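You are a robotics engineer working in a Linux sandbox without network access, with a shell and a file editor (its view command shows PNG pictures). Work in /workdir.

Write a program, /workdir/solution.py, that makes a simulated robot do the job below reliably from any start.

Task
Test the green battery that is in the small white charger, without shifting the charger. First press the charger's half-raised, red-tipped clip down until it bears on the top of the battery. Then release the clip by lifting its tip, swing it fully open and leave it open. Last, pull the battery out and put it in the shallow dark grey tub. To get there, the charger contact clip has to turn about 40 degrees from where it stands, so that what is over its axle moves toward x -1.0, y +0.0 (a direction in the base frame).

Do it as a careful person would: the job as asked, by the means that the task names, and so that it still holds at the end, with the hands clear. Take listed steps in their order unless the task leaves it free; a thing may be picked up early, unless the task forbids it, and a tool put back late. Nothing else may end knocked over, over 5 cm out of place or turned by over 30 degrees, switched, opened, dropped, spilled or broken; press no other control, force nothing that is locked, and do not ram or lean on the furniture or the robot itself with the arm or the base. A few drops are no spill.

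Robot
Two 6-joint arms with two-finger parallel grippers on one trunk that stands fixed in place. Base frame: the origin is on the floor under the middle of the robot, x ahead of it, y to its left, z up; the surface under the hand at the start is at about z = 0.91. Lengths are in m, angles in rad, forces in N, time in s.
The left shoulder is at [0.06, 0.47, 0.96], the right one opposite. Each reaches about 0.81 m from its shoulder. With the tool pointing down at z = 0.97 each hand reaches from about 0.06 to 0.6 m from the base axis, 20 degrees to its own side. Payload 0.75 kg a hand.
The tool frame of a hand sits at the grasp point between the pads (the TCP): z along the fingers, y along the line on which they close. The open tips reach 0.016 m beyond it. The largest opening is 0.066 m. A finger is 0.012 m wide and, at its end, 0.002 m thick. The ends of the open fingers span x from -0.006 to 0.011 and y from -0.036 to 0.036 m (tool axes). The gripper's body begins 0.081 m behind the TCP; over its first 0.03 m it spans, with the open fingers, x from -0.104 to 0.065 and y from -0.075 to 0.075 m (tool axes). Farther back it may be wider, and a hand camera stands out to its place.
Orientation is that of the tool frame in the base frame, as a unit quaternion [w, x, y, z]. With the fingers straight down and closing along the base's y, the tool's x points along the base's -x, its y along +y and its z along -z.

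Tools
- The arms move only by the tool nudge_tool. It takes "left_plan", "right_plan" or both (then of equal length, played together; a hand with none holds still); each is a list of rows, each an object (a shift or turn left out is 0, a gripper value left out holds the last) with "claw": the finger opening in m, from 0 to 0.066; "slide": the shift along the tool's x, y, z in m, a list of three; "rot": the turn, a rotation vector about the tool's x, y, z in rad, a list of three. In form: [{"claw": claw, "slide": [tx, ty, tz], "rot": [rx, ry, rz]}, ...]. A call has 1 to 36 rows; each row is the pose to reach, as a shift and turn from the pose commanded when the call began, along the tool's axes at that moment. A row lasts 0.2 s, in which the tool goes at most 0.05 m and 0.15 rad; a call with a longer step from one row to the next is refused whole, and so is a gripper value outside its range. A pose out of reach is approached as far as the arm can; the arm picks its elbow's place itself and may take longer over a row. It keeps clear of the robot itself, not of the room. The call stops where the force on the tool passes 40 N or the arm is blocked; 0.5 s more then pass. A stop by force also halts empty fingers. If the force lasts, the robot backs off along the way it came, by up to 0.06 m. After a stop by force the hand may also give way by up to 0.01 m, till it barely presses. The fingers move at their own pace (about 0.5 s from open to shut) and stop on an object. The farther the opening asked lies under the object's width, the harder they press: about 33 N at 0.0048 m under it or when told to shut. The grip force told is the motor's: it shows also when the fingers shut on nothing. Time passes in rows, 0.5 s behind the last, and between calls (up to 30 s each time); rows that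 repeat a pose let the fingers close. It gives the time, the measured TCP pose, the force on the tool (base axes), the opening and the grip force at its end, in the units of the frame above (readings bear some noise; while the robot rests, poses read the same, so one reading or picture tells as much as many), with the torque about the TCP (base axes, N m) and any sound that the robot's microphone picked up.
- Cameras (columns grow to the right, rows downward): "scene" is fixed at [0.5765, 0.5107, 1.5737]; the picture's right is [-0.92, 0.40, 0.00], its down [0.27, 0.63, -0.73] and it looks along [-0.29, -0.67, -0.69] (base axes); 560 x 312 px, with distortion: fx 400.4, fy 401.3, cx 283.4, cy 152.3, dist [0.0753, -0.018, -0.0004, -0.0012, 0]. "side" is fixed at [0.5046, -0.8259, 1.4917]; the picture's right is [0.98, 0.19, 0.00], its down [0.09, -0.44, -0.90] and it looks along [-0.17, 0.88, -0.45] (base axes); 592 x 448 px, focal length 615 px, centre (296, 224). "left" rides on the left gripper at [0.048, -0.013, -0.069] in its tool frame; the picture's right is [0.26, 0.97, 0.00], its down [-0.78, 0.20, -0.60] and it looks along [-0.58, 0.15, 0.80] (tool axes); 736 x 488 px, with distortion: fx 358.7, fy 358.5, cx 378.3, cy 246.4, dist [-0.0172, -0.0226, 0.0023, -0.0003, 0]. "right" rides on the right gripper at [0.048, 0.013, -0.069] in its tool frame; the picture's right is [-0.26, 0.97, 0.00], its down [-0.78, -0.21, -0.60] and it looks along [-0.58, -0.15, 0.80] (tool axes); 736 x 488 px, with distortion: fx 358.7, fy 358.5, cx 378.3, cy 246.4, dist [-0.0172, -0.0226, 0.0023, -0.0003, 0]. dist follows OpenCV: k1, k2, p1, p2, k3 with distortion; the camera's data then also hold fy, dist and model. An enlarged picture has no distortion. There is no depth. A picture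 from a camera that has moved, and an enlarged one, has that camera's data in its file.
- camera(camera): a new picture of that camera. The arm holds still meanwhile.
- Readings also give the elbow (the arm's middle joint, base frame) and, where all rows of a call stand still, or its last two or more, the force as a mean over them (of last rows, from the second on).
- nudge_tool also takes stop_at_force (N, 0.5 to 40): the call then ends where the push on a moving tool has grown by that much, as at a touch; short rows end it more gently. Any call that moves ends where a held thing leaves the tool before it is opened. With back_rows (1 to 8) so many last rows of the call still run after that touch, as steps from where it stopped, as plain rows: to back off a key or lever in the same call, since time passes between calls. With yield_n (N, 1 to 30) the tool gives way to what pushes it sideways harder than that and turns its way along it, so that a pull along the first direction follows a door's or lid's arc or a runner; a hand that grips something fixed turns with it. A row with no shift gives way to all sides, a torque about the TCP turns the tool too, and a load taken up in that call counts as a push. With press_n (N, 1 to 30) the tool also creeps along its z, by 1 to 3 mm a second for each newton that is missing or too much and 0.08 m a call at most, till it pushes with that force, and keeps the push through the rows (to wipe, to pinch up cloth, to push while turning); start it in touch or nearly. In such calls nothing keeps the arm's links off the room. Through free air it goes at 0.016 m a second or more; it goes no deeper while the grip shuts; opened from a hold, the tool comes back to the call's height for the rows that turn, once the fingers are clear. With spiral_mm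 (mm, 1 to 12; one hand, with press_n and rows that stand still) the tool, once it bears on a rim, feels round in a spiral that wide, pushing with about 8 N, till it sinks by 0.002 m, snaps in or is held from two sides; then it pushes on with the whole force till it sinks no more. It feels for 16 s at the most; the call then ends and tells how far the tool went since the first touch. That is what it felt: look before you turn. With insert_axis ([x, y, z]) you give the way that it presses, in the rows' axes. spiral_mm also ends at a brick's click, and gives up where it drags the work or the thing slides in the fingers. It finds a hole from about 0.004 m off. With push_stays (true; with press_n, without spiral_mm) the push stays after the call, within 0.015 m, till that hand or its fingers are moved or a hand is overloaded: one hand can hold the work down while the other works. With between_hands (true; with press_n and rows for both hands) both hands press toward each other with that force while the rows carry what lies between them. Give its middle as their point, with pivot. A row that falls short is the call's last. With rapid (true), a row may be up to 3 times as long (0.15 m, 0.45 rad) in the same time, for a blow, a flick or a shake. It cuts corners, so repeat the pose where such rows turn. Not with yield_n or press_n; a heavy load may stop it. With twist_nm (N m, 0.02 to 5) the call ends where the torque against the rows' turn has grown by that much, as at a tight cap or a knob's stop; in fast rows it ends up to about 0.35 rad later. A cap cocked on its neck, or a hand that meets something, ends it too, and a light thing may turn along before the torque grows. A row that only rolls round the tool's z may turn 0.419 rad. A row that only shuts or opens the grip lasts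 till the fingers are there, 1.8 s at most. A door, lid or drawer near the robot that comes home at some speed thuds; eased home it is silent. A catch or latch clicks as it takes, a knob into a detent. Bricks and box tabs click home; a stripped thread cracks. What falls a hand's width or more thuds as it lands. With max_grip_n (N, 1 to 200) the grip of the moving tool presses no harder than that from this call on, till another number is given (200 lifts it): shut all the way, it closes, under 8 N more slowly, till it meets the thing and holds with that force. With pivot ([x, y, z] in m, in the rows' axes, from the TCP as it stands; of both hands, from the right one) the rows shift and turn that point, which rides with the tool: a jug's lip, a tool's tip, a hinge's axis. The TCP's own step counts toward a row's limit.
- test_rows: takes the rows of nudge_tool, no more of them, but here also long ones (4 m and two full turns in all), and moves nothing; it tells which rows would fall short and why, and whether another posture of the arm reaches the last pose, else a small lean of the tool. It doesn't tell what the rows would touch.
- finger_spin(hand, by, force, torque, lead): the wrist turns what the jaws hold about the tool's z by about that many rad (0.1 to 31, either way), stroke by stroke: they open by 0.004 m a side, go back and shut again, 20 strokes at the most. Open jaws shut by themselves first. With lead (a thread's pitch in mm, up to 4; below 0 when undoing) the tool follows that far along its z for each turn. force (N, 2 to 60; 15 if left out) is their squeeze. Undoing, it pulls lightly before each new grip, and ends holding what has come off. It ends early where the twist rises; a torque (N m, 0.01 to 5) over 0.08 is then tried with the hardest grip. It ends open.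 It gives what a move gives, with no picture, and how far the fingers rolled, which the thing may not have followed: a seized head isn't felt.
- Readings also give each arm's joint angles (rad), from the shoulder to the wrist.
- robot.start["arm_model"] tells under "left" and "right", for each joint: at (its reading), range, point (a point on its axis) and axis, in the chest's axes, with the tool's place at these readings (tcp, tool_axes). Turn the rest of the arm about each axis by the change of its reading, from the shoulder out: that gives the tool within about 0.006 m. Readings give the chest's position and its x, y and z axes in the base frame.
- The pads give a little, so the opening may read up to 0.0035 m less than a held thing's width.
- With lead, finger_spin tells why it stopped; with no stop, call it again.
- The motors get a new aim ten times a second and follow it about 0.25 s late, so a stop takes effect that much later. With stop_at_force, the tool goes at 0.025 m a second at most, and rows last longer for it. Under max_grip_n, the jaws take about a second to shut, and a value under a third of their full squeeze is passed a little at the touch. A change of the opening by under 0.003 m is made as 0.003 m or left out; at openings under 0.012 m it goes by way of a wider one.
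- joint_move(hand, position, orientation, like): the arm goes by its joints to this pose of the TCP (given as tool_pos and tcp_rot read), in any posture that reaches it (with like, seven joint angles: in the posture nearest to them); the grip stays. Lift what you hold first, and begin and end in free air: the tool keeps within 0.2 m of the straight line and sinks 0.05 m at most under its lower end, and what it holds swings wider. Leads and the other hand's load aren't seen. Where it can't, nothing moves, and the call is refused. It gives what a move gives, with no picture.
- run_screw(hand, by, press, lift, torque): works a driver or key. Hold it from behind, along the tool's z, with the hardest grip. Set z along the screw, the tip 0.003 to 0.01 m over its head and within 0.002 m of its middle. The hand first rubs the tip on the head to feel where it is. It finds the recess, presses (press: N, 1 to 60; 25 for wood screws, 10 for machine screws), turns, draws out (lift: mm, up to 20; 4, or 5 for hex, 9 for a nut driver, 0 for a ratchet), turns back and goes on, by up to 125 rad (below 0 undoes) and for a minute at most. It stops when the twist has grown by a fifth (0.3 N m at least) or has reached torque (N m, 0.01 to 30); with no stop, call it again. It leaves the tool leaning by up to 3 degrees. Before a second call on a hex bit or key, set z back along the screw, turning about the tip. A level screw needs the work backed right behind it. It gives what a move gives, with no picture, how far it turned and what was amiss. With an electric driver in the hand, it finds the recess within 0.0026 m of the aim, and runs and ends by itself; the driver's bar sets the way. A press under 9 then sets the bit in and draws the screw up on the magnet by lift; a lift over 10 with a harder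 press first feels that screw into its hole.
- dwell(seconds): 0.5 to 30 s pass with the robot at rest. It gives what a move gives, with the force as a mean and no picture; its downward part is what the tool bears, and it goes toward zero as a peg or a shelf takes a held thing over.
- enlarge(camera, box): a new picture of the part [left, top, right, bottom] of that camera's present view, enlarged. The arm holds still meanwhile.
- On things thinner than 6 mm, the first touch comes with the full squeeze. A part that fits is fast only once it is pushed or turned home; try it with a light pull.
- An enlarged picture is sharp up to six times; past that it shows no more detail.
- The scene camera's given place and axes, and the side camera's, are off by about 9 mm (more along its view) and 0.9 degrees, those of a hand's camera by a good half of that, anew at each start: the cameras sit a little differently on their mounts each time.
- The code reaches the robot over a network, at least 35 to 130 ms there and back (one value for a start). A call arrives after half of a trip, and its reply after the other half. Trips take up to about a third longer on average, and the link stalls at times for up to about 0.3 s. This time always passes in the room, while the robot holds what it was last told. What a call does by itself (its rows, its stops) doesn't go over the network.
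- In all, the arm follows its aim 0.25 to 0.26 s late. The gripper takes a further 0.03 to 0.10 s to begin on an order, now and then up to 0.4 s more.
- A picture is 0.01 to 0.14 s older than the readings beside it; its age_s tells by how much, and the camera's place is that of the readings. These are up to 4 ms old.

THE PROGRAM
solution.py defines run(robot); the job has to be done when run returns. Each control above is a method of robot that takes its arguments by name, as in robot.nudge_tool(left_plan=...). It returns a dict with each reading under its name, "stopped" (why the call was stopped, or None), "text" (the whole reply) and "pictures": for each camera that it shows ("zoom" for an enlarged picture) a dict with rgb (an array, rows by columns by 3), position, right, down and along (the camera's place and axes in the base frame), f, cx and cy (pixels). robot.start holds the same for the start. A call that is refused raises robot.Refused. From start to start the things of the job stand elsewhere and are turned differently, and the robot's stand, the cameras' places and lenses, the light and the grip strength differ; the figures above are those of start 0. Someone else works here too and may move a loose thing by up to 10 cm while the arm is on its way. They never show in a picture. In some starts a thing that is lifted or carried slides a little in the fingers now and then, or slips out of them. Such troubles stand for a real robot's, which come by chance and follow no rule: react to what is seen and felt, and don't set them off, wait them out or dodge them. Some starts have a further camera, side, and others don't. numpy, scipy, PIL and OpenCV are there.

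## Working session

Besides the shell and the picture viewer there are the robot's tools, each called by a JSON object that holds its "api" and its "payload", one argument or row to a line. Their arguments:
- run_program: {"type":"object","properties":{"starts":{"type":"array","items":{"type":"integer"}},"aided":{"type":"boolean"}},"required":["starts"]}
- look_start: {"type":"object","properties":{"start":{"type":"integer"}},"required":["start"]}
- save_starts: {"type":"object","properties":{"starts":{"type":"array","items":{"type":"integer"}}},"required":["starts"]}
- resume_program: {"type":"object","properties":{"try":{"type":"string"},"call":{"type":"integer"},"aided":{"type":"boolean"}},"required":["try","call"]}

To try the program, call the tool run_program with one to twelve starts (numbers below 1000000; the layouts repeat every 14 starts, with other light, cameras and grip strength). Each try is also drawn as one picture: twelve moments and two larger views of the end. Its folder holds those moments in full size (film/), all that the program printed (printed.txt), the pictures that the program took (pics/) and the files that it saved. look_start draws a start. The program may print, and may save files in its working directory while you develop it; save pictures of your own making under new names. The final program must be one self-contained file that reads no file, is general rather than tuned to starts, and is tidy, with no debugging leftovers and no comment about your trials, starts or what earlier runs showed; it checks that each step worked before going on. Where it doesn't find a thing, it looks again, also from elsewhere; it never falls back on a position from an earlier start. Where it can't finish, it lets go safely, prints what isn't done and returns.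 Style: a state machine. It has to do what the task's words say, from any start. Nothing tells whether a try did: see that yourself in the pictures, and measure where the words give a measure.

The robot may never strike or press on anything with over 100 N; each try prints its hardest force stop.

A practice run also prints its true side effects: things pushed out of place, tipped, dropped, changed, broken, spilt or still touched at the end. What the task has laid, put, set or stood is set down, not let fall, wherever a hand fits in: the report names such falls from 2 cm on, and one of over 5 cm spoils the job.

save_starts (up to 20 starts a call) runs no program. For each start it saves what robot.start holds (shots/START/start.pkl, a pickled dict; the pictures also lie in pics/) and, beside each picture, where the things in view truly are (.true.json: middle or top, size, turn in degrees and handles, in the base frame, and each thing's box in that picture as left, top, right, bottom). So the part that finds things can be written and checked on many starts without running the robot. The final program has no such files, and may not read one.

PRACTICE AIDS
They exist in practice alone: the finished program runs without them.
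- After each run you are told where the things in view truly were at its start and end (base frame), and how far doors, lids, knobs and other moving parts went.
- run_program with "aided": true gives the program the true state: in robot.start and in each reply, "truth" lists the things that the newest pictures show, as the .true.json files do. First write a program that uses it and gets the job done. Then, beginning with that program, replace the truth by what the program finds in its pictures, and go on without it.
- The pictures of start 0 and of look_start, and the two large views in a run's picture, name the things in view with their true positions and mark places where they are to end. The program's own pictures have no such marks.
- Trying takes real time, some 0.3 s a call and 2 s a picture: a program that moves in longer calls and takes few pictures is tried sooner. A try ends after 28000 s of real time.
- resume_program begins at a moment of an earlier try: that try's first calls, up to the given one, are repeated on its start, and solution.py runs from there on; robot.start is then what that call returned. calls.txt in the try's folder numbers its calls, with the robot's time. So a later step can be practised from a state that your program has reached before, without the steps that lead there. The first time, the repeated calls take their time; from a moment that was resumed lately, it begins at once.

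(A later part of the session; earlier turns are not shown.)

```bash
cd /workdir; cat src/40_arm.py src/50_plan.py
```

```text
# ---------------------------------------------------------------- one arm

class Arm:
    """An arm with its camera. `pose` is the reading, corrected by what the camera last saw."""

    def __init__(self, robot, hand):
        self.robot, self.hand = robot, hand
        self.chain = Chain(robot.start, hand)
        self.rise, self.lean = 0.0, np.eye(3)
        self.learned = np.zeros((2, 7))
        self.aim = None
        self.grasp = None
        self.take(robot.start)
        fit = fit_mount(View(robot.start['pictures'][hand]), hand, self.width)
        self.mount = inverse(fit.pose) if fit.agree > 0.6 else nominal_mount(hand)

    def take(self, reply):
        self.reading = self.chain.tool(np.array(reply[self.hand + '_joint angles']))
        self.reading[:3, 3] = reply[self.hand + '_tool_pos']
        self.q = self.chain.joints(self.reading)
        self.width = reply[self.hand + '_gripper_width']
        if self.grasp is not None and self.width < BATTERY_RADIUS:
            self.grasp = self.aim = None
            raise Dropped

    @property
    def pose(self):
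        return frame(self.lean @ self.reading[:3, :3], self.reading[:3, 3] + self.rise * Z)

    def as_read(self, pose):
        return frame(self.lean.T @ pose[:3, :3], pose[:3, 3] - self.rise * Z)

    def joints(self, pose):
        return self.chain.joints(self.as_read(pose))

    def reaches(self, *poses):
        return all(self.chain.reaches(self.as_read(pose)) for pose in poses)

    def bearing(self, point):
        """The heading from the shoulder to a point."""
        way = point - self.chain.shoulder
        return np.arctan2(way[1], way[0])

    def points(self, width=None):
        """The hand, with what it holds, in the tool's frame."""
        held = [] if self.grasp is None else [apply(self.grasp, BATTERY_POINTS)]
        return np.vstack([hand_points(width or self.width)] + held)

    def view(self, picture):
        view = View(picture)
        view.pose = self.pose @ self.mount
        for side in (1, -1):
            for part in (finger_points(self.width, side, (0, 0.03, 0.06, 0.075)), finger_root(self.width, side)):
                view.hide(apply(inverse(self.mount), part))
        return view

    def snap(self):
        return self.view(self.robot.camera(camera=self.hand)['pictures'][self.hand])

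    def look(self):
        """A new picture. A held battery is measured anew in it, then hidden."""
        view = self.snap()
        if self.grasp is not None:
            self.grasp = find_held(view, self.mount, self.grasp)
            view.hide(apply(inverse(self.mount) @ self.grasp, BATTERY_POINTS))
        return view

    def locate(self, fit, height):
        """The pose of an upright thing of known height that the camera has just seen.

        The thing takes its level place from the arm; the arm takes its height and lean from the thing.
        """
        self.lean = turn(np.cross((self.pose @ self.mount @ fit.pose)[:3, 2], Z)) @ self.lean
        thing = self.pose @ self.mount @ fit.pose
        self.rise += height - thing[2, 3]
        return level((*thing[:2, 3], height), yaw_of(thing))

    def leads(self, q):
        """How far the aim must lie beyond each joint, rising and falling, against weight and friction."""
        arm = norm((self.chain.wrist(self.chain.tool(q)) - self.chain.shoulder)[:2])
        return self.learned + 1e-3 * np.array([[2.5, -3, 0, -0.5, 2, 2.5, 2.5],
                                               [-2.5, -10 - 78 * arm, 0, -15, -3, -3, -2.5]])

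    def restart(self):
        """Make the commanded pose a known one, a little above where the hand stands."""
        q = self.chain.joints(shift(0, 0, 0.005) @ self.reading)
        pose = self.chain.tool(q)
        x, y, z, w = Rotation.from_matrix(pose[:3, :3]).as_quat()
        self.take(self.robot.joint_move(hand=self.hand, position=pose[:3, 3].tolist(),
                                        orientation=[w, x, y, z], like=q.tolist()))
        self.aim = q

    def send(self, aims, claw):
        """Play joint aims as rows; tell whether they all ran."""
        steps = [self.aim]
        for aim in aims:
            way, swing = apart(self.chain.tool(steps[-1]), self.chain.tool(aim))
            steps.extend(np.linspace(steps[-1], aim, 2 + int(max(way / 0.045, swing / 0.135)))[1:])
        for first in range(1, len(steps), 36):
            back, rows = inverse(self.chain.tool(self.aim)), []
            for self.aim in steps[first:first + 36]:
                step = back @ self.chain.tool(self.aim)
                rows.append({'slide': step[:3, 3].tolist(), 'rot': turn_of(step[:3, :3]).tolist()})
                if claw is not None:
                    rows[-1]['claw'] = claw
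            reply = self.robot.nudge_tool(**{self.hand + '_plan': rows})
            self.take(reply)
            if reply['stopped'] or any('out of reach' in key for key in reply):
                self.aim = None
                return False
        return True

    def follow(self, path, claw=None, learn=True):
        """Follow a list of joint angles, leading each joint through its dead band."""
        if self.aim is None:
            self.restart()
        q, aim, aims, sense = self.q, self.aim, [], np.zeros(7)
        for goal in path:
            change, (rising, falling) = goal - q, self.leads(goal)
            moving = np.abs(change) > 3e-4
            aim = np.where(moving, goal + np.where(change > 0, rising, falling), aim + change)
            sense = np.where(moving, np.sign(change), sense)
            aims.append(aim)
            q = goal
        if not self.send(aims + [aim] * 2, claw):
            return False
        if learn:
            share = np.array([np.where(sense > 0, 0.6, 0.3), np.where(sense < 0, 0.6, 0.3)])
            self.learned += share * np.clip(q - self.q, -0.012, 0.012) * (sense != 0)
        return True

    def line(self, poses, step):
        """Joint angles along straight lines through the poses."""
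        path = []
        for a, b in zip(poses, poses[1:]):
            way, swing = b[:3, 3] - a[:3, 3], turn_of(a[:3, :3].T @ b[:3, :3])
            count = int(max(1, np.ceil(norm(way) / step), np.ceil(norm(swing) / 0.08)))
            path += [self.joints(frame(a[:3, :3] @ turn(swing * t), a[:3, 3] + way * t))
                     for t in np.arange(1, count + 1) / count]
        return path

    def sweep(self, pose, lift):
        """Joint angles along the plain joint move to a pose, with the shoulder lifted on the way."""
        t = np.linspace(0, 1, 41)[:, None]
        path = self.q + (self.joints(pose) - self.q) * t * t * (3 - 2 * t)
        path[:, 1:2] -= lift * np.sin(np.pi * t)
        tools = [self.chain.tool(q) for q in path]
        pace = np.cumsum([0] + [np.max(np.divide(apart(a, b), (0.028, 0.1))) for a, b in zip(tools, tools[1:])])
        marks = np.linspace(0, pace[-1], int(pace[-1]) + 3)[1:]
        return np.transpose([np.interp(marks, pace, joint) for joint in path.T])

    def travel(self, pose, room):
        """Go to a pose far off, over whatever stands between."""
        for _ in range(3):
            for lift in np.arange(0, 0.61, 0.1):
                path = self.sweep(pose, lift)
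                tools = np.array([self.reading] + [self.chain.tool(q) for q in path])
                gaps = room.gap(apply_each(tools, self.points()) + self.rise * Z, 0.015)
                if gaps.min() > min(0.03, gaps[0] - 0.003, gaps[-1] - 0.003):
                    break
            if self.follow(path):
                return
        raise Trouble(f'the {self.hand} arm is held up')

    def glide(self, *poses, step=0.015, claw=None, learn=True):
        return self.follow(self.line([self.pose, *poses], step), claw, learn)

    def settle(self, pose, within=0.0015, step=0.015, claw=None):
        """Go straight to a pose in free air and trim what is left."""
        for _ in range(3):
            self.glide(pose, step=step, claw=claw)
            if apart(self.pose, pose)[0] < within:
                break
        if apart(self.pose, pose)[0] > 0.008:
            raise Trouble(f'the {self.hand} arm is held up')

    def lower(self, pose, slack):
        """Sink until the hand just touches, which it is to do within `slack` of a pose."""
        top = shift(0, 0, slack) @ pose
        if not self.glide(top, step=0.003, learn=False):
            return
        lead = self.aim - self.joints(top)

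        def sink_to(height):
            return self.send([self.joints(shift(0, 0, height) @ pose) + lead] * 2, None)

        for height in np.arange(slack - 0.003, -slack - 0.0031, -0.003):
            before = self.pose[2, 3]
            if not sink_to(height):
                return
            lag = self.pose[2, 3] - pose[2, 3] - height
            if lag > 0.006 or (lag > 0.003 and before - self.pose[2, 3] < 0.001):
                sink_to(height + lag - 0.001)
                return

    def grip(self, width):
        self.grasp = None
        self.take(self.robot.nudge_tool(**{self.hand + '_plan': [{'claw': width}] * 3}))


# ---------------------------------------------------------------- planning

EASY_FALL, MOST_FALL = 0.010, 0.016
NO_WAY = 1.0


class Room:
    """The counter, the charger and the tub, as heights."""

    def __init__(self):
        self.charger = self.tub = None

    def ground(self, points, margin=0.0):
        """The height of what lies under each point, with all things grown sideways by a margin."""
        height = np.full(np.shape(points)[:-1], COUNTER_Z)
        if self.tub is not None:
            local = np.abs(apply(inverse(self.tub), points)[..., :2])
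            wall = np.clip(((local - TUB_BOTTOM).max(-1) + margin) / TUB_SLOPE, 0, 1)
            height += ((local - TUB_OUTER).max(-1) < margin) * (TUB_FLOOR + wall * (TUB_HEIGHT - TUB_FLOOR))
        if self.charger is not None:
            local = apply(inverse(self.charger), points)
            for near, far, half, top in CHARGER_BLOCKS:
                out = np.maximum(np.maximum(near - local[..., 0], local[..., 0] - far), np.abs(local[..., 1]) - half)
                height = np.maximum(height, (out < margin) * (DECK_Z + top))
        return height

    def gap(self, points, margin):
        """How far a body's points could sink."""
        return (points[..., 2] - self.ground(points, margin)).min(-1)

    def is_free(self, spot, radius):
        return self.ground(spot, radius) == COUNTER_Z

    def rested(self, battery):
        """A battery's pose, made to lie or stand on what is under it."""
        x, y, _ = battery[:3, 3]
        height = min(self.ground(battery[:3, 3]), DECK_Z)
        if abs(battery[2, 0]) > 0.7:
            return frame(SEATED[:3, :3], (x, y, height + BATTERY_END))
        return level((x, y, height + BATTERY_RADIUS), yaw_of(battery))

    def in_tub(self, battery):
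        ends = apply(inverse(self.tub) @ battery, [BATTERY_END * X, -BATTERY_END * X])
        return (np.abs(ends[:, :2]) < TUB_BOTTOM + TUB_SLOPE).all()


def outlook(axes, target, distance, aside=0.0):
    """The pose from which a hand's camera sees a target ahead of the fingers."""
    return frame(axes, target - axes @ (0.025 - 0.325 * distance, aside, distance))


def awkwardness(arm, tools):
    """A cost for poses that are turned far from the present one, far out, or give a grazing view."""
    swing = np.arccos(np.clip(((tools[:, :3, :3] * arm.pose[:3, :3]).sum((1, 2)) - 1) / 2, -1, 1))
    grazing = 1 + tools[:, 2, :3] @ unit(PINCH - arm.mount[:3, 3])
    return 0.003 * np.sqrt(swing) + 0.015 * grazing + 0.06 * np.maximum(arm.chain.stretch(tools) - 0.88, 0)


def plan_overlook(arm, room, place, height):
    """A pose some way above a place from which the camera looks steeply down at it, or None."""
    heading = arm.bearing(place)
    poses = np.array([outlook(pointing(heading + aside, pitch, roll), place, height / np.sin(pitch))
                      for aside, pitch, roll in grid((0, -0.5, 0.5), rad([85, 70, 55, 42]), rad(np.arange(-160, 161, 40)))])
    for pose in poses[np.argsort(awkwardness(arm, poses) + 0.03 * (1 + poses[:, 2, 2]))]:
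        if arm.reaches(pose) and room.gap(apply(pose, arm.points(WIDE)), 0.02) > 0.015:
            return pose
    return None


class Move:
    """A tool pose at which to lay or pick the battery, with the poses by which it is neared."""

    def __init__(self, tool, battery, opening, aside, lift, cost):
        self.tool, self.battery, self.opening, self.lift, self.cost = tool, battery, opening, lift, cost
        self.hover = shift(0, 0, 0.03) @ tool
        self.outlook = outlook(tool[:3, :3], battery[:3, 3], 0.095, aside)


def best_move(arm, room, tools, batteries, costs, opening, load, most):
    """The best of many tool poses, each lifted by up to `most` to where the hand just clears."""
    keep = np.flatnonzero((arm.chain.stretch(tools) < 0.96) & (tools[:, 2, 2] < -0.3))
    tips = np.vstack([finger_points(opening, side, np.arange(0, 0.05, 0.006)) for side in (1, -1)] + load)
    lifts = np.maximum(-room.gap(apply_each(tools[keep], tips), 0.004), 0)
    costs = costs[keep] + lifts + awkwardness(arm, tools[keep])
    asides = np.sign(arm.mount[1, 3]) * np.array([-0.055, 0.045] if load else [0])
    for k, aside in itertools.product(np.argsort(costs), asides):
        if lifts[k] < most:
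            move = Move(shift(0, 0, lifts[k]) @ tools[keep[k]], batteries[keep[k]], opening, aside, lifts[k], costs[k])
            if (arm.reaches(move.outlook, move.hover, move.tool)
                    and room.gap(apply(move.tool, BODY), 0.015) > 0.008
                    and room.gap(apply(move.outlook, hand_points(WIDE)), 0.015) > 0.01):
                return move
    return None


def plan_lay(arm, room, grasp, site, most):
    """How to lay the battery down along a site's x, so that it sinks by no more than `most`."""
    x, y, yaw, end, tilt, roll = grid((-0.008, 0, 0.008), (-0.005, 0, 0.005), rad([-35, -24, -12, 0, 12, 24, 35]),
                                      (0, np.pi), rad([-35, -15, 0, 8, 16, 35]), rad(np.arange(-45, 46, 15))).T
    axes = Rotation.from_euler('ZYX', np.c_[yaw + end, tilt, np.pi + roll]).as_matrix()
    rest = room.ground(site[:3, 3]) + BATTERY_RADIUS - site[2, 3]
    batteries = site @ frame(axes, np.c_[x, y, 0 * x + rest])
    spans = np.abs(np.c_[x, y]) + BATTERY_END * np.abs(axes[:, :2, 0]) + BATTERY_RADIUS * np.abs(axes[:, 1::-1, 0])
    room_left = (TUB_BOTTOM - spans).min(1)
    keep = room_left > 0.002
    costs = 0.002 * np.abs(roll) + 0.003 * np.abs(tilt) - 0.5 * np.minimum(room_left, 0.01)
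    return best_move(arm, room, batteries[keep] @ inverse(grasp), batteries[keep], costs[keep],
                     RELEASE, [apply(grasp, BATTERY_POINTS)], most)


def rate_grasps(arm, room):
    """Ways to hold the battery, each with a cost that counts in how well it can be laid in the tub."""
    rated = []
    for slant, flip, along in grid(rad([-40, -25, 0, 25, 40]), (0, np.pi), (-0.012, 0, 0.012)):
        grasp = shift(*PINCH) @ frame(turn(flip * Z) @ turn(-slant * Y)) @ shift(-along, 0, 0)
        lay = plan_lay(arm, room, grasp, room.tub, MOST_FALL)
        rated.append((grasp, (lay.cost if lay else NO_WAY) + 0.002 * abs(slant) + 0.2 * abs(along)))
    return rated


def plan_pick(arm, room, battery, rated):
    """How to take the battery up, with one of the rated grasps."""
    up = battery[2, :3]
    spins = np.arctan2(up[1], -up[2]) + rad(np.arange(0, 360, 10))
    spun = battery @ frame(turn(spins[:, None] * X))
    tools = np.vstack([spun @ inverse(grasp) for grasp, _ in rated])
    costs = np.repeat([cost for _, cost in rated], len(spins))
    moves = [best_move(arm, room, tools, [battery] * len(tools), costs + extra, opening, [], 0.0045)
             for opening, extra in ((0.032, 0), (0.023, 0.004))]
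    return min(filter(None, moves), key=lambda move: move.cost, default=None)
```

```bash
cd /workdir; cat src/30_things.py
```

```text
# ---------------------------------------------------------------- the hand

LOWER_TIP = np.array([0.0076, 0, 0.016])
UPPER_TIP = np.array([-0.0024, 0, 0.016])
PINCH = np.array([0.0026, 0, 0.008])
SHUT, RELEASE, WIDE = 0.003, 0.021, 0.066


def block(*spans, spacing=0.02):
    return grid(*[np.linspace(a, b, 2 + int((b - a) / spacing)) for a, b in spans])


BODY = np.vstack([block((-0.03, 0.03), (-0.075, 0.075), (-0.11, -0.081)),
                  block((0.03, 0.065), (-0.035, 0.035), (-0.1, -0.071)),
                  block((-0.115, -0.03), (-0.035, 0.035), (-0.15, -0.1)),
                  block((-0.04, 0.04), (-0.04, 0.04), (-0.24, -0.11), spacing=0.04)])


def finger_points(width, side, depths):
    """Corners of a finger, in the tool's frame, at these distances behind its end."""
    return np.array([(x, side * (width / 2 + y), LOWER_TIP[2] - d) for d in depths
                     for y, flare in ((0.08 * d, 0.29), (0.002 + 0.41 * d, 0.22))
                     for x in (UPPER_TIP[0] - 0.345 * d, LOWER_TIP[0] + flare * d)])


def finger_root(width, side):
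    return grid((-0.028, 0.024), side * (width / 2 + np.array([0.006, 0.042])), (-0.07, -0.04))


def hand_points(width):
    return np.vstack([BODY] + [finger_points(width, side, np.arange(0, 0.08, 0.012)) for side in (1, -1)])


def nominal_mount(hand):
    side = 1 if hand == 'left' else -1
    right, along = np.array([0.256 * side, 0.9667, 0]), np.array([-0.577, 0.153 * side, 0.802])
    axes = Rotation.from_matrix(np.transpose([right, np.cross(along, right), along])).as_matrix()
    return frame(axes, (0.048, -0.013 * side, -0.071))


def fit_mount(view, hand, width):
    """The pose of the tool in its own camera, from the outline of the open fingers."""
    edges = []
    for side in (1, -1):
        inner = side * width / 2 * Y
        upper, lower = UPPER_TIP + inner, LOWER_TIP + inner
        edges += [segment(upper, lower, Z, 8, 0.2),
                  segment(upper, upper + (-0.017, side * 0.0045, -0.05), (-1, -side, 0), 16, 0.05),
                  segment(lower + side * 0.0017 * Y, lower + (0.0063, side * 0.014, -0.03),
                          (1, side, 0), 12, 0.08)]
    edges, image = np.vstack(edges), view.layer(brightness)
    pose = best_shift(view, image, inverse(nominal_mount(hand)), edges, 0.02, gap=3, most=0.3)
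    return fit_edges(view, image, pose, edges, [0.005] * 3 + [0.004] * 3, (8, 5, 3), least=0.12)


# ---------------------------------------------------------------- the charger
# Its frame lies on its top face, under the battery, with x toward the clip's post.

DECK_Z = COUNTER_Z + 0.0165
CLIP_AXLE = np.array([0.020, 0, 0.0555])
CLIP_LENGTH, CLIP_UNDER, CLIP_OVER, CLIP_OPEN = 0.0575, -0.001, 0.005, rad(100)
CHARGER_BLOCKS = [(-0.068, 0.042, 0.04, 0), (-0.012, 0.025, 0.013, 0.02), (0.015, 0.04, 0.013, 0.115)]
SEATED = frame(turn(np.pi / 2 * Y), (0, 0, 0.028))
DASH_X, DASH_GAP = -0.03675, 0.0189
LAMPS = np.array([(-0.0075, -0.028, 0), (-0.0075, 0.028, 0)])
PANEL = np.vstack([rectangle(-0.0533, -0.0314, -0.025, 0.025, 0.0025)]
                  + [arc(lamp, 0.0033, rad(np.arange(0, 360, 30))) for lamp in LAMPS])
DASHES = np.vstack([rectangle(-0.04, -0.0335, y, y + 0.0141, 0.002) for y in (-0.0165, 0.0024)])


def on_clip(angle, along, over):
    """A point that rides on the clip, in the charger's frame."""
    return CLIP_AXLE + turn(angle * Y) @ (-along, 0, over)


def upright(view, fit, height, slack):
    """Whether a fitted thing stands about upright and about at its height."""
    pose = view.pose @ fit.pose
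    return pose[2, 2] > np.cos(rad(14)) and abs(pose[2, 3] - height) < slack


def find_charger(view):
    """Look all over a picture for the charger, by the two dashes of its display."""
    grey, dashes = brightness(*np.moveaxis(view.rgb, 2, 0)), []
    for size in (15, 41):
        light = cv2.morphologyEx(grey, cv2.MORPH_CLOSE, np.ones((size, size), np.uint8))
        dark = (grey < 0.62 * light) & (view.hidden == 0)
        _, _, stats, middles = cv2.connectedComponentsWithStats(dark.astype(np.uint8))
        for count, middle in zip(stats[1:, cv2.CC_STAT_AREA], middles[1:]):
            if 8 <= count < 4000:
                a, b, c = view.on_plane(middle + [(0, 0), (1, 0), (0, 1)], DECK_Z)
                area = count * norm(np.cross(b - a, c - a))
                if 35e-6 < area < 200e-6 and all(norm(a - other) > 0.002 for other in dashes):
                    dashes.append(a)
    eye, image, fits = view.pose[:3, 3], view.layer(paleness), []
    for a, b in itertools.permutations(dashes, 2):
        if 0.75 < norm(a - b) / DASH_GAP < 1.3:
            middle = eye + ((a + b) / 2 - eye) * DASH_GAP / norm(a - b)
            pose = inverse(view.pose) @ level(middle, np.arctan2(*(a - b)[:2] * [-1, 1])) @ shift(-DASH_X, 0, 0)
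            mm = 1e-3 * view.focal[0] / max(pose[2, 3], 0.05)
            fits.append(fit_edges(view, image, pose, np.vstack([PANEL, DASHES]), [0.02] * 3 + [0.06] * 3,
                                  (max(4, 3 * mm), max(3, 2 * mm), 3, 2)))
    fits = [f for f in fits if f.in_view > 0.9 and f.agree > 0.7 and upright(view, f, DECK_Z, 0.05)]
    return max(fits, key=lambda f: f.agree, default=None)


def track_charger(view, charger, span, lean):
    """Fit the charger near where it is thought to be."""
    pose, image = inverse(view.pose) @ charger, view.layer(paleness)
    green = battery_edges(pose @ SEATED, 0.004)[0]
    green = np.c_[apply(SEATED, green[:, :3]), green[:, 3:6] @ SEATED[:3, :3].T, green[:, 6:] @ SEATED[:3, :3].T]
    edges = np.vstack([PANEL, green])
    pose = best_shift(view, image, pose, edges, span)
    fit = fit_edges(view, image, pose, edges, [0.005] * 3 + [lean] * 3, (5, 3, 2, 2))
    return fit if fit.in_view > 0.6 and fit.agree > 0.6 and upright(view, fit, DECK_Z, 0.03) else None


def clip_angle(view, fit):
    """The clip's angle, from its red tip; None if that isn't seen."""
    angles = rad(np.arange(-8, 108, 0.5))
    block = grid(np.linspace(-0.047, -0.0587, 5), np.linspace(-0.008, 0.008, 7), (CLIP_UNDER, CLIP_OVER))
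    tips = np.array([CLIP_AXLE + block @ turn(angle * Y).T for angle in angles])
    red = np.nan_to_num(view.layer(redness)) > 0.15
    outlines = view.pixels(apply(fit.pose, tips))
    swept, scores = np.zeros(red.shape, np.uint8), []
    cv2.fillConvexPoly(swept, cv2.convexHull(outlines.reshape(-1, 2).astype(np.int32)), 1)
    red &= cv2.dilate(swept, np.ones((7, 7), np.uint8)) > 0
    for outline in outlines:
        tip = np.zeros(red.shape, np.uint8)
        cv2.fillConvexPoly(tip, cv2.convexHull((16 * outline).astype(np.int32)), 1, shift=4)
        scores.append(np.count_nonzero(red[tip > 0]) / max(np.count_nonzero(red | (tip > 0)), 1))
    weights = np.clip(np.array(scores) - 0.93 * max(scores), 0, None)
    return np.average(angles, weights=weights) if max(scores) > 0.25 else None


# ---------------------------------------------------------------- the battery
# Its frame lies in its middle, with x along it toward the green foot.

BATTERY_RADIUS, BATTERY_END, BAND_X = 0.007, 0.0243, -0.0105
BATTERY_POINTS = np.array([(x, BATTERY_RADIUS * np.cos(a), BATTERY_RADIUS * np.sin(a))
                           for x in (-BATTERY_END, BAND_X, BATTERY_END) for a in rad(np.arange(0, 360, 30))])
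GREEN_POINTS = BATTERY_POINTS[12:]
GREEN_RADIUS = 0.0066  # the glossy limb mirrors what is around it


def battery_edges(pose, foot=BATTERY_END):
    """Edges of the battery as the camera sees it: the green part up to `foot`, and the two ends."""
    eye = inverse(pose)[:3, 3]
    facing = np.arctan2(eye[2], eye[1])
    limb = np.arccos(BATTERY_RADIUS / max(norm(eye[1:]), 0.02))

    def ring(x, middle, outward):
        angles = middle + np.linspace(-1, 1, 9)
        return arc((0, 0, x), BATTERY_RADIUS, angles, outward * Z)[:, [2, 0, 1, 5, 3, 4, 8, 6, 7]]

    green = [ring(BAND_X, facing, -1)]
    for angle in (facing - limb, facing + limb):
        out = np.array([0, np.cos(angle), np.sin(angle)])
        ends = [GREEN_RADIUS * out + x * X for x in (BAND_X + 0.001, foot)]
        green.append(segment(*ends, out, int((foot - BAND_X) / 0.0018), 0.05))
    ends = [ring(side * BATTERY_END, facing + np.pi * (side * eye[0] > BATTERY_END), side) for side in (1, -1)]
    return np.vstack(green), np.vstack(ends)


def fit_battery(view, pose, spread):
    image = view.layer(ungreenness)
    for reaches in ((10, 6), (4, 3)):
        fit = fit_edges(view, image, pose, np.vstack(battery_edges(pose)), spread, reaches, 0.04, 1.8)
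        pose = fit.pose
    return fit


def green_patches(view):
    """The convex outline of each green patch, in pixels."""
    green = (np.nan_to_num(view.layer(greenness)) > 0.1).astype(np.uint8)
    green = cv2.morphologyEx(green, cv2.MORPH_CLOSE, np.ones((5, 5), np.uint8))
    outlines = cv2.findContours(green, cv2.RETR_EXTERNAL, cv2.CHAIN_APPROX_NONE)[0]
    return [cv2.convexHull(outline.astype(np.float32)) for outline in outlines if cv2.contourArea(outline) > 15]


def overlap(view, pose, patch):
    """How well the green part of a battery, at a pose in the camera, covers a patch: 0 to 1."""
    outline = cv2.convexHull(view.pixels(apply(pose, GREEN_POINTS)).astype(np.float32))
    shared = cv2.intersectConvexConvex(outline, patch)[0]
    return shared / (cv2.contourArea(outline) + cv2.contourArea(patch) - shared)


def cap_paleness(view, pose):
    """How pale the picture is where a battery's white cap would be: 0 to 1."""
    eye = unit(inverse(pose)[:3, 3] * [0, 1, 1])
    cap = np.linspace(-0.022, -0.013, 6)[:, None] * X + BATTERY_RADIUS * eye
    pale = view.layer(lambda r, g, b: paleness(r, g, b) / (brightness(r, g, b) + 40))
    return np.nan_to_num(sample(pale, view.pixels(apply(pose, cap))[None]), nan=0.65).mean()


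def find_battery(view, ground):
    """Fits of the battery, lying or standing, to each green patch of about its size."""
    fits, to_camera, to_middle = [], inverse(view.pose), shift(-(BAND_X + BATTERY_END) / 2, 0, 0)
    for patch in green_patches(view):
        moments = cv2.moments(patch)
        pixel = np.array([moments['m10'], moments['m01']]) / moments['m00']
        floor = min(ground(view.on_plane(pixel, COUNTER_Z + 0.012)[0]), DECK_Z)
        middle = view.on_plane(pixel, floor + BATTERY_RADIUS)[0]
        yaw = max(rad(np.arange(0, 180, 6)), key=lambda y: overlap(view, to_camera @ level(middle, y) @ to_middle, patch))
        upright_middle = view.on_plane(pixel, floor + (BATTERY_END - BAND_X) / 2)[0]
        rated = []
        for pose, odds in ((level(middle, yaw), 0), (level(middle, yaw + np.pi), 0),
                           (frame(SEATED[:3, :3], upright_middle), -0.3)):
            pose = to_camera @ pose @ to_middle
            if overlap(view, pose, patch) > 0.45:
                fit = fit_battery(view, pose, [0.005, 0.005, 0.002, 0.01, 0.03, 0.15])
                rated.append((odds + overlap(view, fit.pose, patch) + cap_paleness(view, fit.pose), fit))
        fits += [max(rated, key=lambda pair: pair[0])[1]] if rated else []
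    return [fit for fit in fits if fit.in_view > 0.5 and fit.agree > 0.55]


def shows_green(view, pose, start, end):
    """Whether a stretch of a battery, at a pose in the camera, shows in the picture."""
    points = grid(np.linspace(start, end, 5), (-0.002, 0, 0.002), [-BATTERY_RADIUS])
    return (sample(view.layer(greenness), view.pixels(apply(pose, points))[None]) > 0.08).mean() > 0.4


def held_as(pose):
    """A battery's pose in the tool, centred between the pads and with its z away from the hand."""
    along = unit(pose[:3, 0] * [1, 0, 1])
    side = Y * np.sign(along[0])
    return frame(np.transpose([along, side, np.cross(along, side)]), pose[:3, 3] * [1, 0, 1])


def find_held(view, mount, grasp):
    """The battery's pose in the fingers, in which it may have slid or turned."""
    patch = max(green_patches(view), key=cv2.contourArea, default=None)
    if patch is None:
        return grasp
    to_camera, rated = inverse(mount), []
    for slide, swing in grid(np.arange(-0.024, 0.0241, 0.001), rad(np.arange(-60, 61, 4))):
        pose = shift(*PINCH) @ frame(turn(swing * Y)) @ shift(*-PINCH) @ grasp @ shift(slide, 0, 0)
        rated.append((overlap(view, to_camera @ pose, patch) - 4 * abs(slide) - 0.12 * abs(swing), pose))
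    cover, pose = max(rated, key=lambda pair: pair[0])
    return pose if cover > 0.6 else grasp


# ---------------------------------------------------------------- the tub
# Its frame lies on the counter, under its middle, with x along it.

TUB_OUTER, TUB_BOTTOM = np.array([0.048, 0.033]), np.array([0.037, 0.022])
TUB_FLOOR, TUB_HEIGHT, TUB_SLOPE = 0.004, 0.020, 0.004


def tub_ring(inset, z, corner):
    x, y = TUB_OUTER - inset
    rows = [segment((-x + corner, s * y, z), (x - corner, s * y, z), s * Y, 16, 0.02) for s in (1, -1)]
    rows += [segment((s * x, -y + corner, z), (s * x, y - corner, z), s * X, 10, 0.03) for s in (1, -1)]
    for sx, sy in grid((1, -1), (1, -1)):
        middle = np.arctan2(sy, sx)
        rows.append(arc((sx * (x - corner), sy * (y - corner), z), corner, middle + rad([-25, 0, 25])))
    return np.vstack(rows)


def tub_edges(view, pose):
    """The tub's outline as the camera sees it: of rim and foot, the outer one at each point."""
    rings = np.array([tub_ring(0, 0.0185, 0.015), tub_ring(0.0065, 0.001, 0.0095)])
    at, across = normals(view, pose, rings[0])
    outermost = np.argmax(((view.pixels(apply(pose, rings[..., :3])) - at) * across).sum(-1), 0)
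    return rings[outermost, np.arange(rings.shape[1])]


def fit_tub(view, tub, span, lean):
    """Fit the tub near where it is thought to be."""
    pose, image = inverse(view.pose) @ tub, view.layer(colourfulness)
    mm = 1e-3 * view.focal[0] / max(pose[2, 3], 0.05)
    pose = best_shift(view, image, pose, tub_edges(view, pose), span, gap=max(1.5, 1.5 * mm), most=0.45)
    for reaches in ((max(3, 4 * mm), max(3, 2.5 * mm)), (max(2, 1.5 * mm), max(2, 1.2 * mm))):
        fit = fit_edges(view, image, pose, tub_edges(view, pose), [0.008] * 3 + [lean, lean, 0.08],
                        reaches, 0.14, max(0.8, 0.7 * mm))
        pose = fit.pose
    return fit


def track_tub(view, tub):
    fit = fit_tub(view, tub, 0.014, 0.03)
    return fit if fit.in_view > 0.15 and fit.agree > 0.65 and upright(view, fit, COUNTER_Z, 0.03) else None


def find_tub(view):
    """Look all over a picture for dark grey patches of the tub's shape; give their fits."""
    cell = 0.0025
    xs, ys = np.arange(0.15, 0.9, cell), np.arange(-0.7, 0.7, cell)
    top = view.read(liveliness, np.stack(np.meshgrid(xs, ys, COUNTER_Z + 0.012, indexing='ij'), -1)[:, :, 0])
    if np.isfinite(top).sum() < 500:
        return []
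    dark = np.clip(1.7 - 4 * top / np.nanpercentile(top, 85), 0, 1)
    dark = np.nan_to_num(dark, nan=0.4).astype(np.float32)
    near = np.stack(np.meshgrid(*[np.arange(-30, 31) * cell] * 2, indexing='ij'), -1)
    yaws, scores = rad(np.arange(0, 180, 7.5)), []
    for yaw in yaws:
        out = (np.abs(near @ turn(yaw * Z)[:2, :2]) - TUB_OUTER).max(-1)
        inside, around = out < -0.003, (out > 0.005) & (out < 0.018)
        scores.append(cv2.filter2D(dark, -1, inside / inside.sum() - around / around.sum()))
    scores, fits = np.array(scores), []
    while len(fits) < 8 and scores.max() > 0.3:
        k, i, j = np.unravel_index(np.argmax(scores), scores.shape)
        fits.append(fit_tub(view, level((xs[i], ys[j], COUNTER_Z), yaws[k]), 0.012, 0.03))
        scores[:, max(i - 20, 0):i + 20, max(j - 20, 0):j + 20] = 0
    return [f for f in fits if f.in_view > 0.5 and f.agree > 0.7 and upright(view, f, COUNTER_Z, 0.05)]



def is_bare(view, spot, charger):
    """Whether the counter around a spot has the colour that it has around the charger."""
    ring = np.array([arc(np.zeros(3), 1, rad(np.arange(0, 360, 15)))[:, :3]])
    around = (*charger[:2, 3], COUNTER_Z) + 0.1 * ring
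    disc = spot + ring * np.linspace(0.01, 0.08, 6)[:, None, None]
    hues = [view.read(lambda r, g, b: (r - b) / (r + g + b + 20), points) for points in (around, disc)]
    if np.isnan(hues[0]).all():
        return False
    return (np.abs(hues[1] - np.nanmedian(hues[0])) < 0.1).mean() > 0.97
```

```bash
cd /workdir; cat src/10_geometry.py src/20_view.py; cat dev/debug.py
```

```text
"""Test the battery in the charger, then lay it in the tub.

A state machine: SURVEY, PRESS, OPEN, PULL, CARRY, CHECK. RELAY and PICK bring the battery to the
other hand where the tub is out of reach; PICK also takes it up again after a slip.
Lengths are in m, angles in rad. A pose is a 4 x 4 matrix.
"""
import collections
import itertools

import cv2
import numpy as np
from numpy import radians as rad
from numpy.linalg import norm
from scipy.spatial.transform import Rotation

HANDS = ('left', 'right')
COUNTER_Z = 0.91
X, Y, Z = np.eye(3)


class Trouble(Exception):
    """A step cannot be done."""


class Dropped(Exception):
    """The battery has left the fingers."""


# ---------------------------------------------------------------- geometry

def turn(vector):
    return Rotation.from_rotvec(vector).as_matrix()


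def turn_of(matrix):
    return Rotation.from_matrix(matrix).as_rotvec()


def unit(vector):
    return np.asarray(vector, float) / norm(vector)


def frame(axes=np.eye(3), origin=(0, 0, 0)):
    pose = np.zeros(np.shape(axes)[:-2] + (4, 4))
    pose[..., :3, :3], pose[..., :3, 3], pose[..., 3, 3] = axes, origin, 1
    return pose


def shift(*offset):
    return frame(origin=offset)


def inverse(pose):
    return frame(pose[:3, :3].T, -pose[:3, :3].T @ pose[:3, 3])


def apply(pose, points):
    return np.asarray(points) @ pose[:3, :3].T + pose[:3, 3]


def apply_each(poses, points):
    return points @ poses[:, :3, :3].transpose(0, 2, 1) + poses[:, None, :3, 3]


def apart(a, b):
    """The distance and the angle between two poses."""
    return norm(a[:3, 3] - b[:3, 3]), norm(turn_of(a[:3, :3].T @ b[:3, :3]))


def yaw_of(pose):
    return np.arctan2(pose[1, 0], pose[0, 0])


def level(origin, yaw):
    """An upright pose."""
    return frame(turn(yaw * Z), origin)


def pointing(heading, pitch, roll=0.0):
    """Tool axes with the fingers toward a heading and pitched below the horizontal."""
    return Rotation.from_euler('ZYZ', [heading, np.pi / 2 + pitch, roll]).as_matrix()


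def grid(*axes):
    return np.array(list(itertools.product(*axes)), float)


class Chain:
    """Kinematics of one arm: pan, shoulder, elbow and a three-joint wrist."""

    def __init__(self, start, hand):
        model = start['arm_model'][hand]
        chest = frame(np.transpose(start['chest axes']), start['chest position'])
        point, at = apply(chest, model['point']), model['at']
        links = [point[3] - point[1], point[5] - point[3], apply(chest, model['tcp']) - point[5]]
        ahead = np.cross(chest[:3, :3] @ model['axis'][1], Z)
        upper, fore = (np.arctan2(link @ ahead, link[2]) for link in links[:2])
        self.shoulder = point[1]
        self.lengths = norm(links, axis=1)
        self.limits = np.array(model['range'])
        self.side = np.sign(model['axis'][0][2])
        self.zero = (np.arctan2(ahead[1], ahead[0]) - self.side * at[0],
                     upper - at[1], fore - at[1] - at[3])

    def link_axes(self, q):
        pan = turn((self.zero[0] + self.side * q[0]) * Z)
        return pan @ turn((self.zero[1] + q[1]) * Y), pan @ turn((self.zero[2] + q[1] + q[3]) * Y)

    def elbow(self, q):
        return self.shoulder + self.lengths[0] * self.link_axes(q)[0][:, 2]

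    def wrist(self, tool):
        return tool[..., :3, 3] - self.lengths[2] * tool[..., :3, 2]

    def stretch(self, tool):
        """The share of the arm's full length that a pose takes."""
        return norm(self.wrist(tool) - self.shoulder, axis=-1) / self.lengths[:2].sum()

    def tool(self, q):
        fore = self.link_axes(q)[1]
        axes = fore @ Rotation.from_euler('ZYZ', [self.side * q[4], q[5], self.side * q[6]]).as_matrix()
        return frame(axes, self.elbow(q) + self.lengths[1] * fore[:, 2] + self.lengths[2] * axes[:, 2])

    def joints(self, tool):
        way = self.wrist(tool) - self.shoulder
        (upper, fore), span = self.lengths[:2], norm(way)
        slope = np.arctan2(norm(way[:2]), way[2])
        corner = [np.arccos(np.clip((a * a + span * span - b * b) / (2 * a * span), -1, 1))
                  for a, b in ((upper, fore), (fore, upper))]
        q = np.zeros(7)
        q[0] = self.side * (np.arctan2(way[1], way[0]) - self.zero[0])
        q[1] = slope - corner[0] - self.zero[1]
        q[3] = slope + corner[1] - self.zero[2] - q[1]
        rest = Rotation.from_matrix(self.link_axes(q)[1].T @ tool[:3, :3])
        q[4:] = rest.as_euler('ZYZ') * [self.side, 1, self.side]
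        return q

    def reaches(self, tool, stretch=0.96):
        """Whether a pose lies within reach, off the joints' limits and off the wrist's dead point."""
        if self.stretch(tool) > stretch:
            return False
        q = self.joints(tool)
        room = np.delete(np.minimum(q - self.limits[:, 0], self.limits[:, 1] - q), 2)
        return room.min() > 0.12 and q[5] > 0.25 and abs(q[4]) < 2.0


# ---------------------------------------------------------------- pictures and edge fitting

class View:
    """A picture with its camera's data. `hidden` marks the pixels that the robot's own hand covers."""

    def __init__(self, picture):
        self.rgb = cv2.GaussianBlur(picture['rgb'][..., :3].astype(np.float32), (0, 0), 0.8)
        self.hidden = np.zeros(self.rgb.shape[:2], np.uint8)
        self.focal = np.array([picture['f'], picture.get('fy', picture['f'])])
        self.centre = np.array([picture['cx'], picture['cy']]) - 0.5
        self.dist = np.array(picture.get('dist', np.zeros(5)), float)
        axes = np.transpose([picture['right'], picture['down'], picture['along']])
        self.pose = frame(Rotation.from_matrix(axes).as_matrix(), picture['position'])

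    def pixels(self, points):
        """Where points, given in the camera's frame, show in the picture."""
        depth = np.maximum(points[..., 2], 1e-3)
        x, y = points[..., 0] / depth, points[..., 1] / depth
        k1, k2, p1, p2, k3 = self.dist
        r = np.minimum(x * x + y * y, 2.0)
        gain = 1 + r * (k1 + r * (k2 + r * k3))
        bent = [x * gain + 2 * p1 * x * y + p2 * (r + 2 * x * x),
                y * gain + 2 * p2 * x * y + p1 * (r + 2 * y * y)]
        return np.clip(np.stack(bent, -1) * self.focal + self.centre, -3e4, 3e4)

    def on_plane(self, pixels, height):
        """Where the rays through pixels meet a level plane, in the base frame."""
        flat = (np.reshape(pixels, (-1, 1, 2)) - self.centre) / self.focal
        flat = cv2.undistortPoints(flat, np.eye(3), self.dist).reshape(-1, 2)
        rays = np.c_[flat, np.ones(len(flat))] @ self.pose[:3, :3].T
        return self.pose[:3, 3] + rays * (height - self.pose[2, 3]) / np.minimum(rays[:, 2:], -1e-3)

    def hide(self, points):
        """Mark the outline of a body, given in the camera's frame, as hidden."""
        hull = cv2.convexHull(self.pixels(points).astype(np.int32))
        cv2.fillConvexPoly(self.hidden, hull, 1)
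        cv2.polylines(self.hidden, [hull], True, 1, 7)

    def layer(self, measure):
        """One number a pixel, from its red, green and blue; NaN where it is hidden."""
        return np.where(self.hidden, np.nan, measure(*np.moveaxis(self.rgb, 2, 0))).astype(np.float32)

    def read(self, measure, points):
        """The measure at rows and columns of points in the base frame."""
        return sample(self.layer(measure), self.pixels(apply(inverse(self.pose), points)))


def brightness(r, g, b):
    return (r + g + b) / 3


def paleness(r, g, b):
    return np.minimum(np.minimum(r, g), b)


def liveliness(r, g, b):
    """Low on dark grey, higher on what is coloured or light, also in shadow."""
    return 1.25 * np.maximum(np.maximum(r, g), b) - paleness(r, g, b)


def colourfulness(r, g, b):
    return 30 + np.maximum(np.maximum(r, g), b) - paleness(r, g, b)


def greenness(r, g, b):
    return (g - np.maximum(r, b)) / (g + 20)


def ungreenness(r, g, b):
    return 100 * (1 - np.minimum(greenness(r, g, b), 0.3))


def redness(r, g, b):
    return (r - g - 2 * np.abs(g - b)) / (r + 20)


def sample(image, pixels):
    pixels = pixels.astype(np.float32)
    return cv2.remap(image, pixels[..., 0], pixels[..., 1], cv2.INTER_LINEAR,
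                     borderMode=cv2.BORDER_CONSTANT, borderValue=np.nan)


# An edge model has a row for each point: its place, the edge's direction, and the side on which
# the picture's measure is higher.

def segment(a, b, outward, count, trim=0.1):
    a, b = np.array(a, float), np.array(b, float)
    points = a + (b - a) * np.linspace(trim, 1 - trim, count)[:, None]
    return np.c_[points, np.tile(np.r_[unit(b - a), outward], (count, 1))]


def rectangle(x0, x1, y0, y1, spacing, z=0.0, trim=0.15):
    corners = np.array([(x0, y0, z), (x1, y0, z), (x1, y1, z), (x0, y1, z)])
    return np.vstack([segment(a, b, np.cross(unit(b - a), Z), max(3, int(norm(b - a) / spacing)), trim)
                      for a, b in zip(corners, np.roll(corners, -1, 0))])


def arc(centre, radius, angles, outward=None):
    radial = np.c_[np.cos(angles), np.sin(angles), 0 * angles]
    side = radial if outward is None else np.tile(outward, (len(angles), 1))
    return np.c_[centre + radius * radial, np.cross(Z, radial), side]


def normals(view, pose, edges):
    """The pixels of an edge model and the directions across its edges."""
    at, along, out = (view.pixels(apply(pose, edges[:, :3] + 1e-4 * way))
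                      for way in (0, edges[:, 3:6], edges[:, 6:9]))
    across = (along - at)[:, ::-1] * [-1, 1]
    across /= norm(across, axis=1, keepdims=True) + 1e-12
    return at, across * np.where(((out - at) * across).sum(1) < 0, -1, 1)[:, None]


def rises(image, at, across, reach, least):
    """The nearest clear rise across each edge point: its pixel, whether found, whether in view."""
    offsets = np.arange(-reach - 1.5, reach + 1.6, 0.5)
    profile = sample(image, at[:, None] + offsets[:, None] * across[:, None])
    in_view, profile = np.isfinite(profile).all(1), np.nan_to_num(profile)
    slope, offsets = profile[:, 4:] - profile[:, :-4], offsets[3:-3]
    contrast = (slope / (np.abs(np.maximum(profile[:, 4:], profile[:, :-4])) + 8))[:, 1:-1]
    contrast *= (slope[:, 1:-1] >= slope[:, :-2]) & (slope[:, 1:-1] > slope[:, 2:])
    best = np.argmax(np.minimum(contrast, 3 * least) * (1 - 0.5 * np.abs(offsets) / reach), 1)
    rows = np.arange(len(at))
    a, b, c = (slope[rows, best + k] for k in range(3))
    offset = offsets[best] + 0.25 * np.clip((a - c) / np.minimum(a - 2 * b + c, -1e-6), -1, 1)
    return at + offset[:, None] * across, in_view & (contrast[rows, best] > least), in_view


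class Fit:
    """A model's pose in the camera, with the share of its points that are in view and that agree."""

    def __init__(self, pose, in_view=0.0, agree=0.0):
        self.pose, self.in_view, self.agree = pose, in_view, agree


def fit_edges(view, image, pose, edges, spread, reaches, least=0.05, slack=1.2):
    """Move a model onto the picture's edges; `spread` tells how far each of its six axes may give."""
    change, spread = np.zeros(6), np.asarray(spread, float)

    def moved(by):
        return pose @ frame(turn(by[3:]), by[:3])

    def miss(by):
        return ((view.pixels(apply(moved(by), edges[found, :3])) - hits[found]) * across[found]).sum(1)

    for reach in reaches:
        at, across = normals(view, moved(change), edges)
        hits, found, in_view = rises(image, at, across, reach, least)
        if found.sum() < 8:
            return Fit(pose)
        scale = max(0.5, reach / 5)
        for _ in range(4):
            error = miss(change)
            slope = np.transpose([(miss(change + 1e-6 * e) - error) / 1e-6 for e in np.eye(6)])
            weighted = slope.T / (scale ** 2 + error ** 2)
            change -= np.linalg.solve(weighted @ slope + np.diag(spread ** -2),
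                                      weighted @ error + change / spread ** 2)
    return Fit(moved(change), in_view.mean(), (np.abs(miss(change)) < slack).sum() / in_view.sum())


def best_shift(view, image, pose, edges, span, gap=1.5, most=0.12):
    """Shift a model, by up to `span`, to where the picture rises most across its edges."""
    across = gap * normals(view, pose, edges)[1]
    points = apply(pose, edges[:, :3])
    ray = unit(points.mean(0))
    right = unit(np.cross(Y, ray))
    steps = np.arange(-span, span + 1e-6, 0.001)
    shifts = grid(steps, steps, steps[::3]) @ np.array([right, np.cross(ray, right), ray])
    scores = []
    for part in np.array_split(shifts, 1 + len(shifts) // 4000):
        at = view.pixels(points + part[:, None])
        high, low = sample(image, at + across), sample(image, at - across)
        scores.extend(np.nan_to_num(np.clip((high - low) / (high + low + 10), -0.4 * most, most)).mean(1))
    return shift(*shifts[np.argmax(scores - 0.01 * most * norm(shifts, axis=1) / span)]) @ pose



np.set_printoptions(precision=4,suppress=True,linewidth=200,legacy='1.25')
VERB=open('/dev/null','w')
import atexit,sys,time
LOG=open('log.txt','w',buffering=1)
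def log(*a): print(*a,file=LOG)
TRUTH={}
def truth_of(r):
    for t in r.get('truth') or []:
        TRUTH[t['name']+('*' if 'top' in t and t['name']=='battery tub' else '')]=t
def truth_line():
    T=TRUTH; o=[]
    if 'charger contact clip' in T: o.append(('clip',T['charger contact clip']['now']))
    for n in ('rechargeable battery','battery charger','battery tub*'):
        if n in T: t=T[n]; o.append((n[-4:],t.get('centre',t.get('top')),t.get('tilt'),t.get('yaw')))
    return ' '.join(str(x) for x in o).replace("'",'').replace(', ',',')
_follow=Arm.follow
def follow(s,path,claw=None,learn=True):
    ok=_follow(s,path,claw,learn); g=s.chain.tool(path[-1])
    log('   ',s.hand[0],'t',s.last['time'],len(path),'to',g[:3,3].round(3),'err',((s.reading[:3,3]-g[:3,3])*1000).round(1),'F',s.last[s.hand+'_contact_force'],'w',s.width,'' if ok else ('STOP',s.last['stopped'],[k for k in s.last if 'reach' in k]),*[(k,s.last[k]) for k in s.last if not k.startswith(('left','right','chest')) and k not in('time','text','stopped','truth','pictures')])
    if not ok: print('STOP',s.last['time'],s.last['stopped'],[k for k in s.last if 'reach' in k])
    return ok
Arm.follow=follow
_take=Arm.take
def take(s,r): s.last=r; _take(s,r)
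Arm.take=take
_grip=Arm.grip
def grip(s,w):
    if s.grasp is not None:
        s.snap(); b=TRUTH.get('rechargeable battery'); NOTE.append(f"rel z={b and b['centre'][2]}")
    _grip(s,w); log('    grip',w,s.width,s.last[s.hand+'_finger_force'])
Arm.grip=grip
def fs(f): return f and (round(float(f.in_view),2),round(float(f.agree),2))
import pickle
class Spy:
    def __init__(s,r): s._r=r; s.n=0; truth_of(r.start)
    def __getattr__(s,k):
        v=getattr(s._r,k)
        if k in('camera','enlarge','nudge_tool','joint_move'):
            def f(**a):
                s.n+=1; r=v(**a)
                if k in('camera','enlarge'):
                    TRUTH.clear(); truth_of(r); log('  pic',s.n,a.get('camera'),truth_line())
                return r
            return f
        return v
def wrapf(name,fmt):
    f=globals()[name]
    def g(*a,**k):
        t=time.time(); r=f(*a,**k); log('   ',name,fmt(r,*a),f'{time.time()-t:.1f}s'); return r
    globals()[name]=g
wrapf('find_charger',lambda r,*a:fs(r)); wrapf('track_charger',lambda r,*a:fs(r)); wrapf('track_tub',lambda r,*a:fs(r))
wrapf('find_tub',lambda r,v:[(fs(f),(v.pose@f.pose)[:3,3].round(3)) for f in r]); wrapf('find_battery',lambda r,v,g:[(fs(f),(v.pose@f.pose)[:3,3].round(3),round(float((v.pose@f.pose)[2,0]),2)) for f in r])
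wrapf('shows_green',lambda r,*a:r); wrapf('clip_angle',lambda r,*a:r and round(np.degrees(r),1))
wrapf('find_held',lambda r,*a:((r[:3,3]*1e3).round(1),round(np.degrees(np.arctan2(r[2,0],r[0,0])),1),'same' if r is a[2] else ''))
_view=Arm.view
def view(s,p):
    v=_view(s,p); pickle.dump(dict(pose=v.pose,mount=s.mount,width=s.width,grasp=s.grasp,charger=JOB and JOB.room.charger,tub=JOB and JOB.room.tub,truth=dict(TRUTH)),open(f'v{s.robot.n:03d}_{s.hand}.pkl','wb')); return v
Arm.view=view
_locate=Arm.locate
def locate(s,*a,**k):
    P=_locate(s,*a,**k); log('    located',P[:3,3].round(4),'yaw',round(np.degrees(yaw_of(P)),1),'rise',round(s.rise*1e3,1),'lean',np.degrees(turn_of(s.lean)).round(1)); return P
Arm.locate=locate
_home=Job.home_in
def home_in(s,plan,sight):
    def p():
        m=plan(); log('    plan',m and (m.tool[:3,3].round(3),'z',m.tool[:3,2].round(2),'x',m.tool[:3,0].round(2),'lift',round(m.lift*1e3,1),'cost',round(m.cost*1e3,1),'open',m.opening,'str',round(float(s.arm.chain.stretch(m.tool)),2))); return m
    return _home(s,p,sight)
Job.home_in=home_in
_lower=Arm.lower
def lower(s,pose,slack):
    zs=[]; snd=s.send
    def send(a,c): r=snd(a,c); zs.append(round((s.pose[2,3]-pose[2,3])*1e3,1)); return r
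    s.send=send
    try: _lower(s,pose,slack)
    finally: del s.send
    log('    lower',slack,zs,'xy',((s.pose-pose)[:2,3]*1e3).round(1))
Arm.lower=lower
JOB=None; PATH=[]; NOTE=PATH
def wraps(name):
    f=getattr(Job,name)
    def g(s):
        global JOB; JOB=s
        log('==',name,s.arm.hand,s.arm.last['time']); PATH.append(name); return f(s)
    setattr(Job,name,g)
for n in 'survey approach press open pull carry relay pick recover check withdraw'.split(): wraps(n)
_run=run
def run(robot):
    try: _run(Spy(robot))
    finally: print(' '.join(PATH))
```

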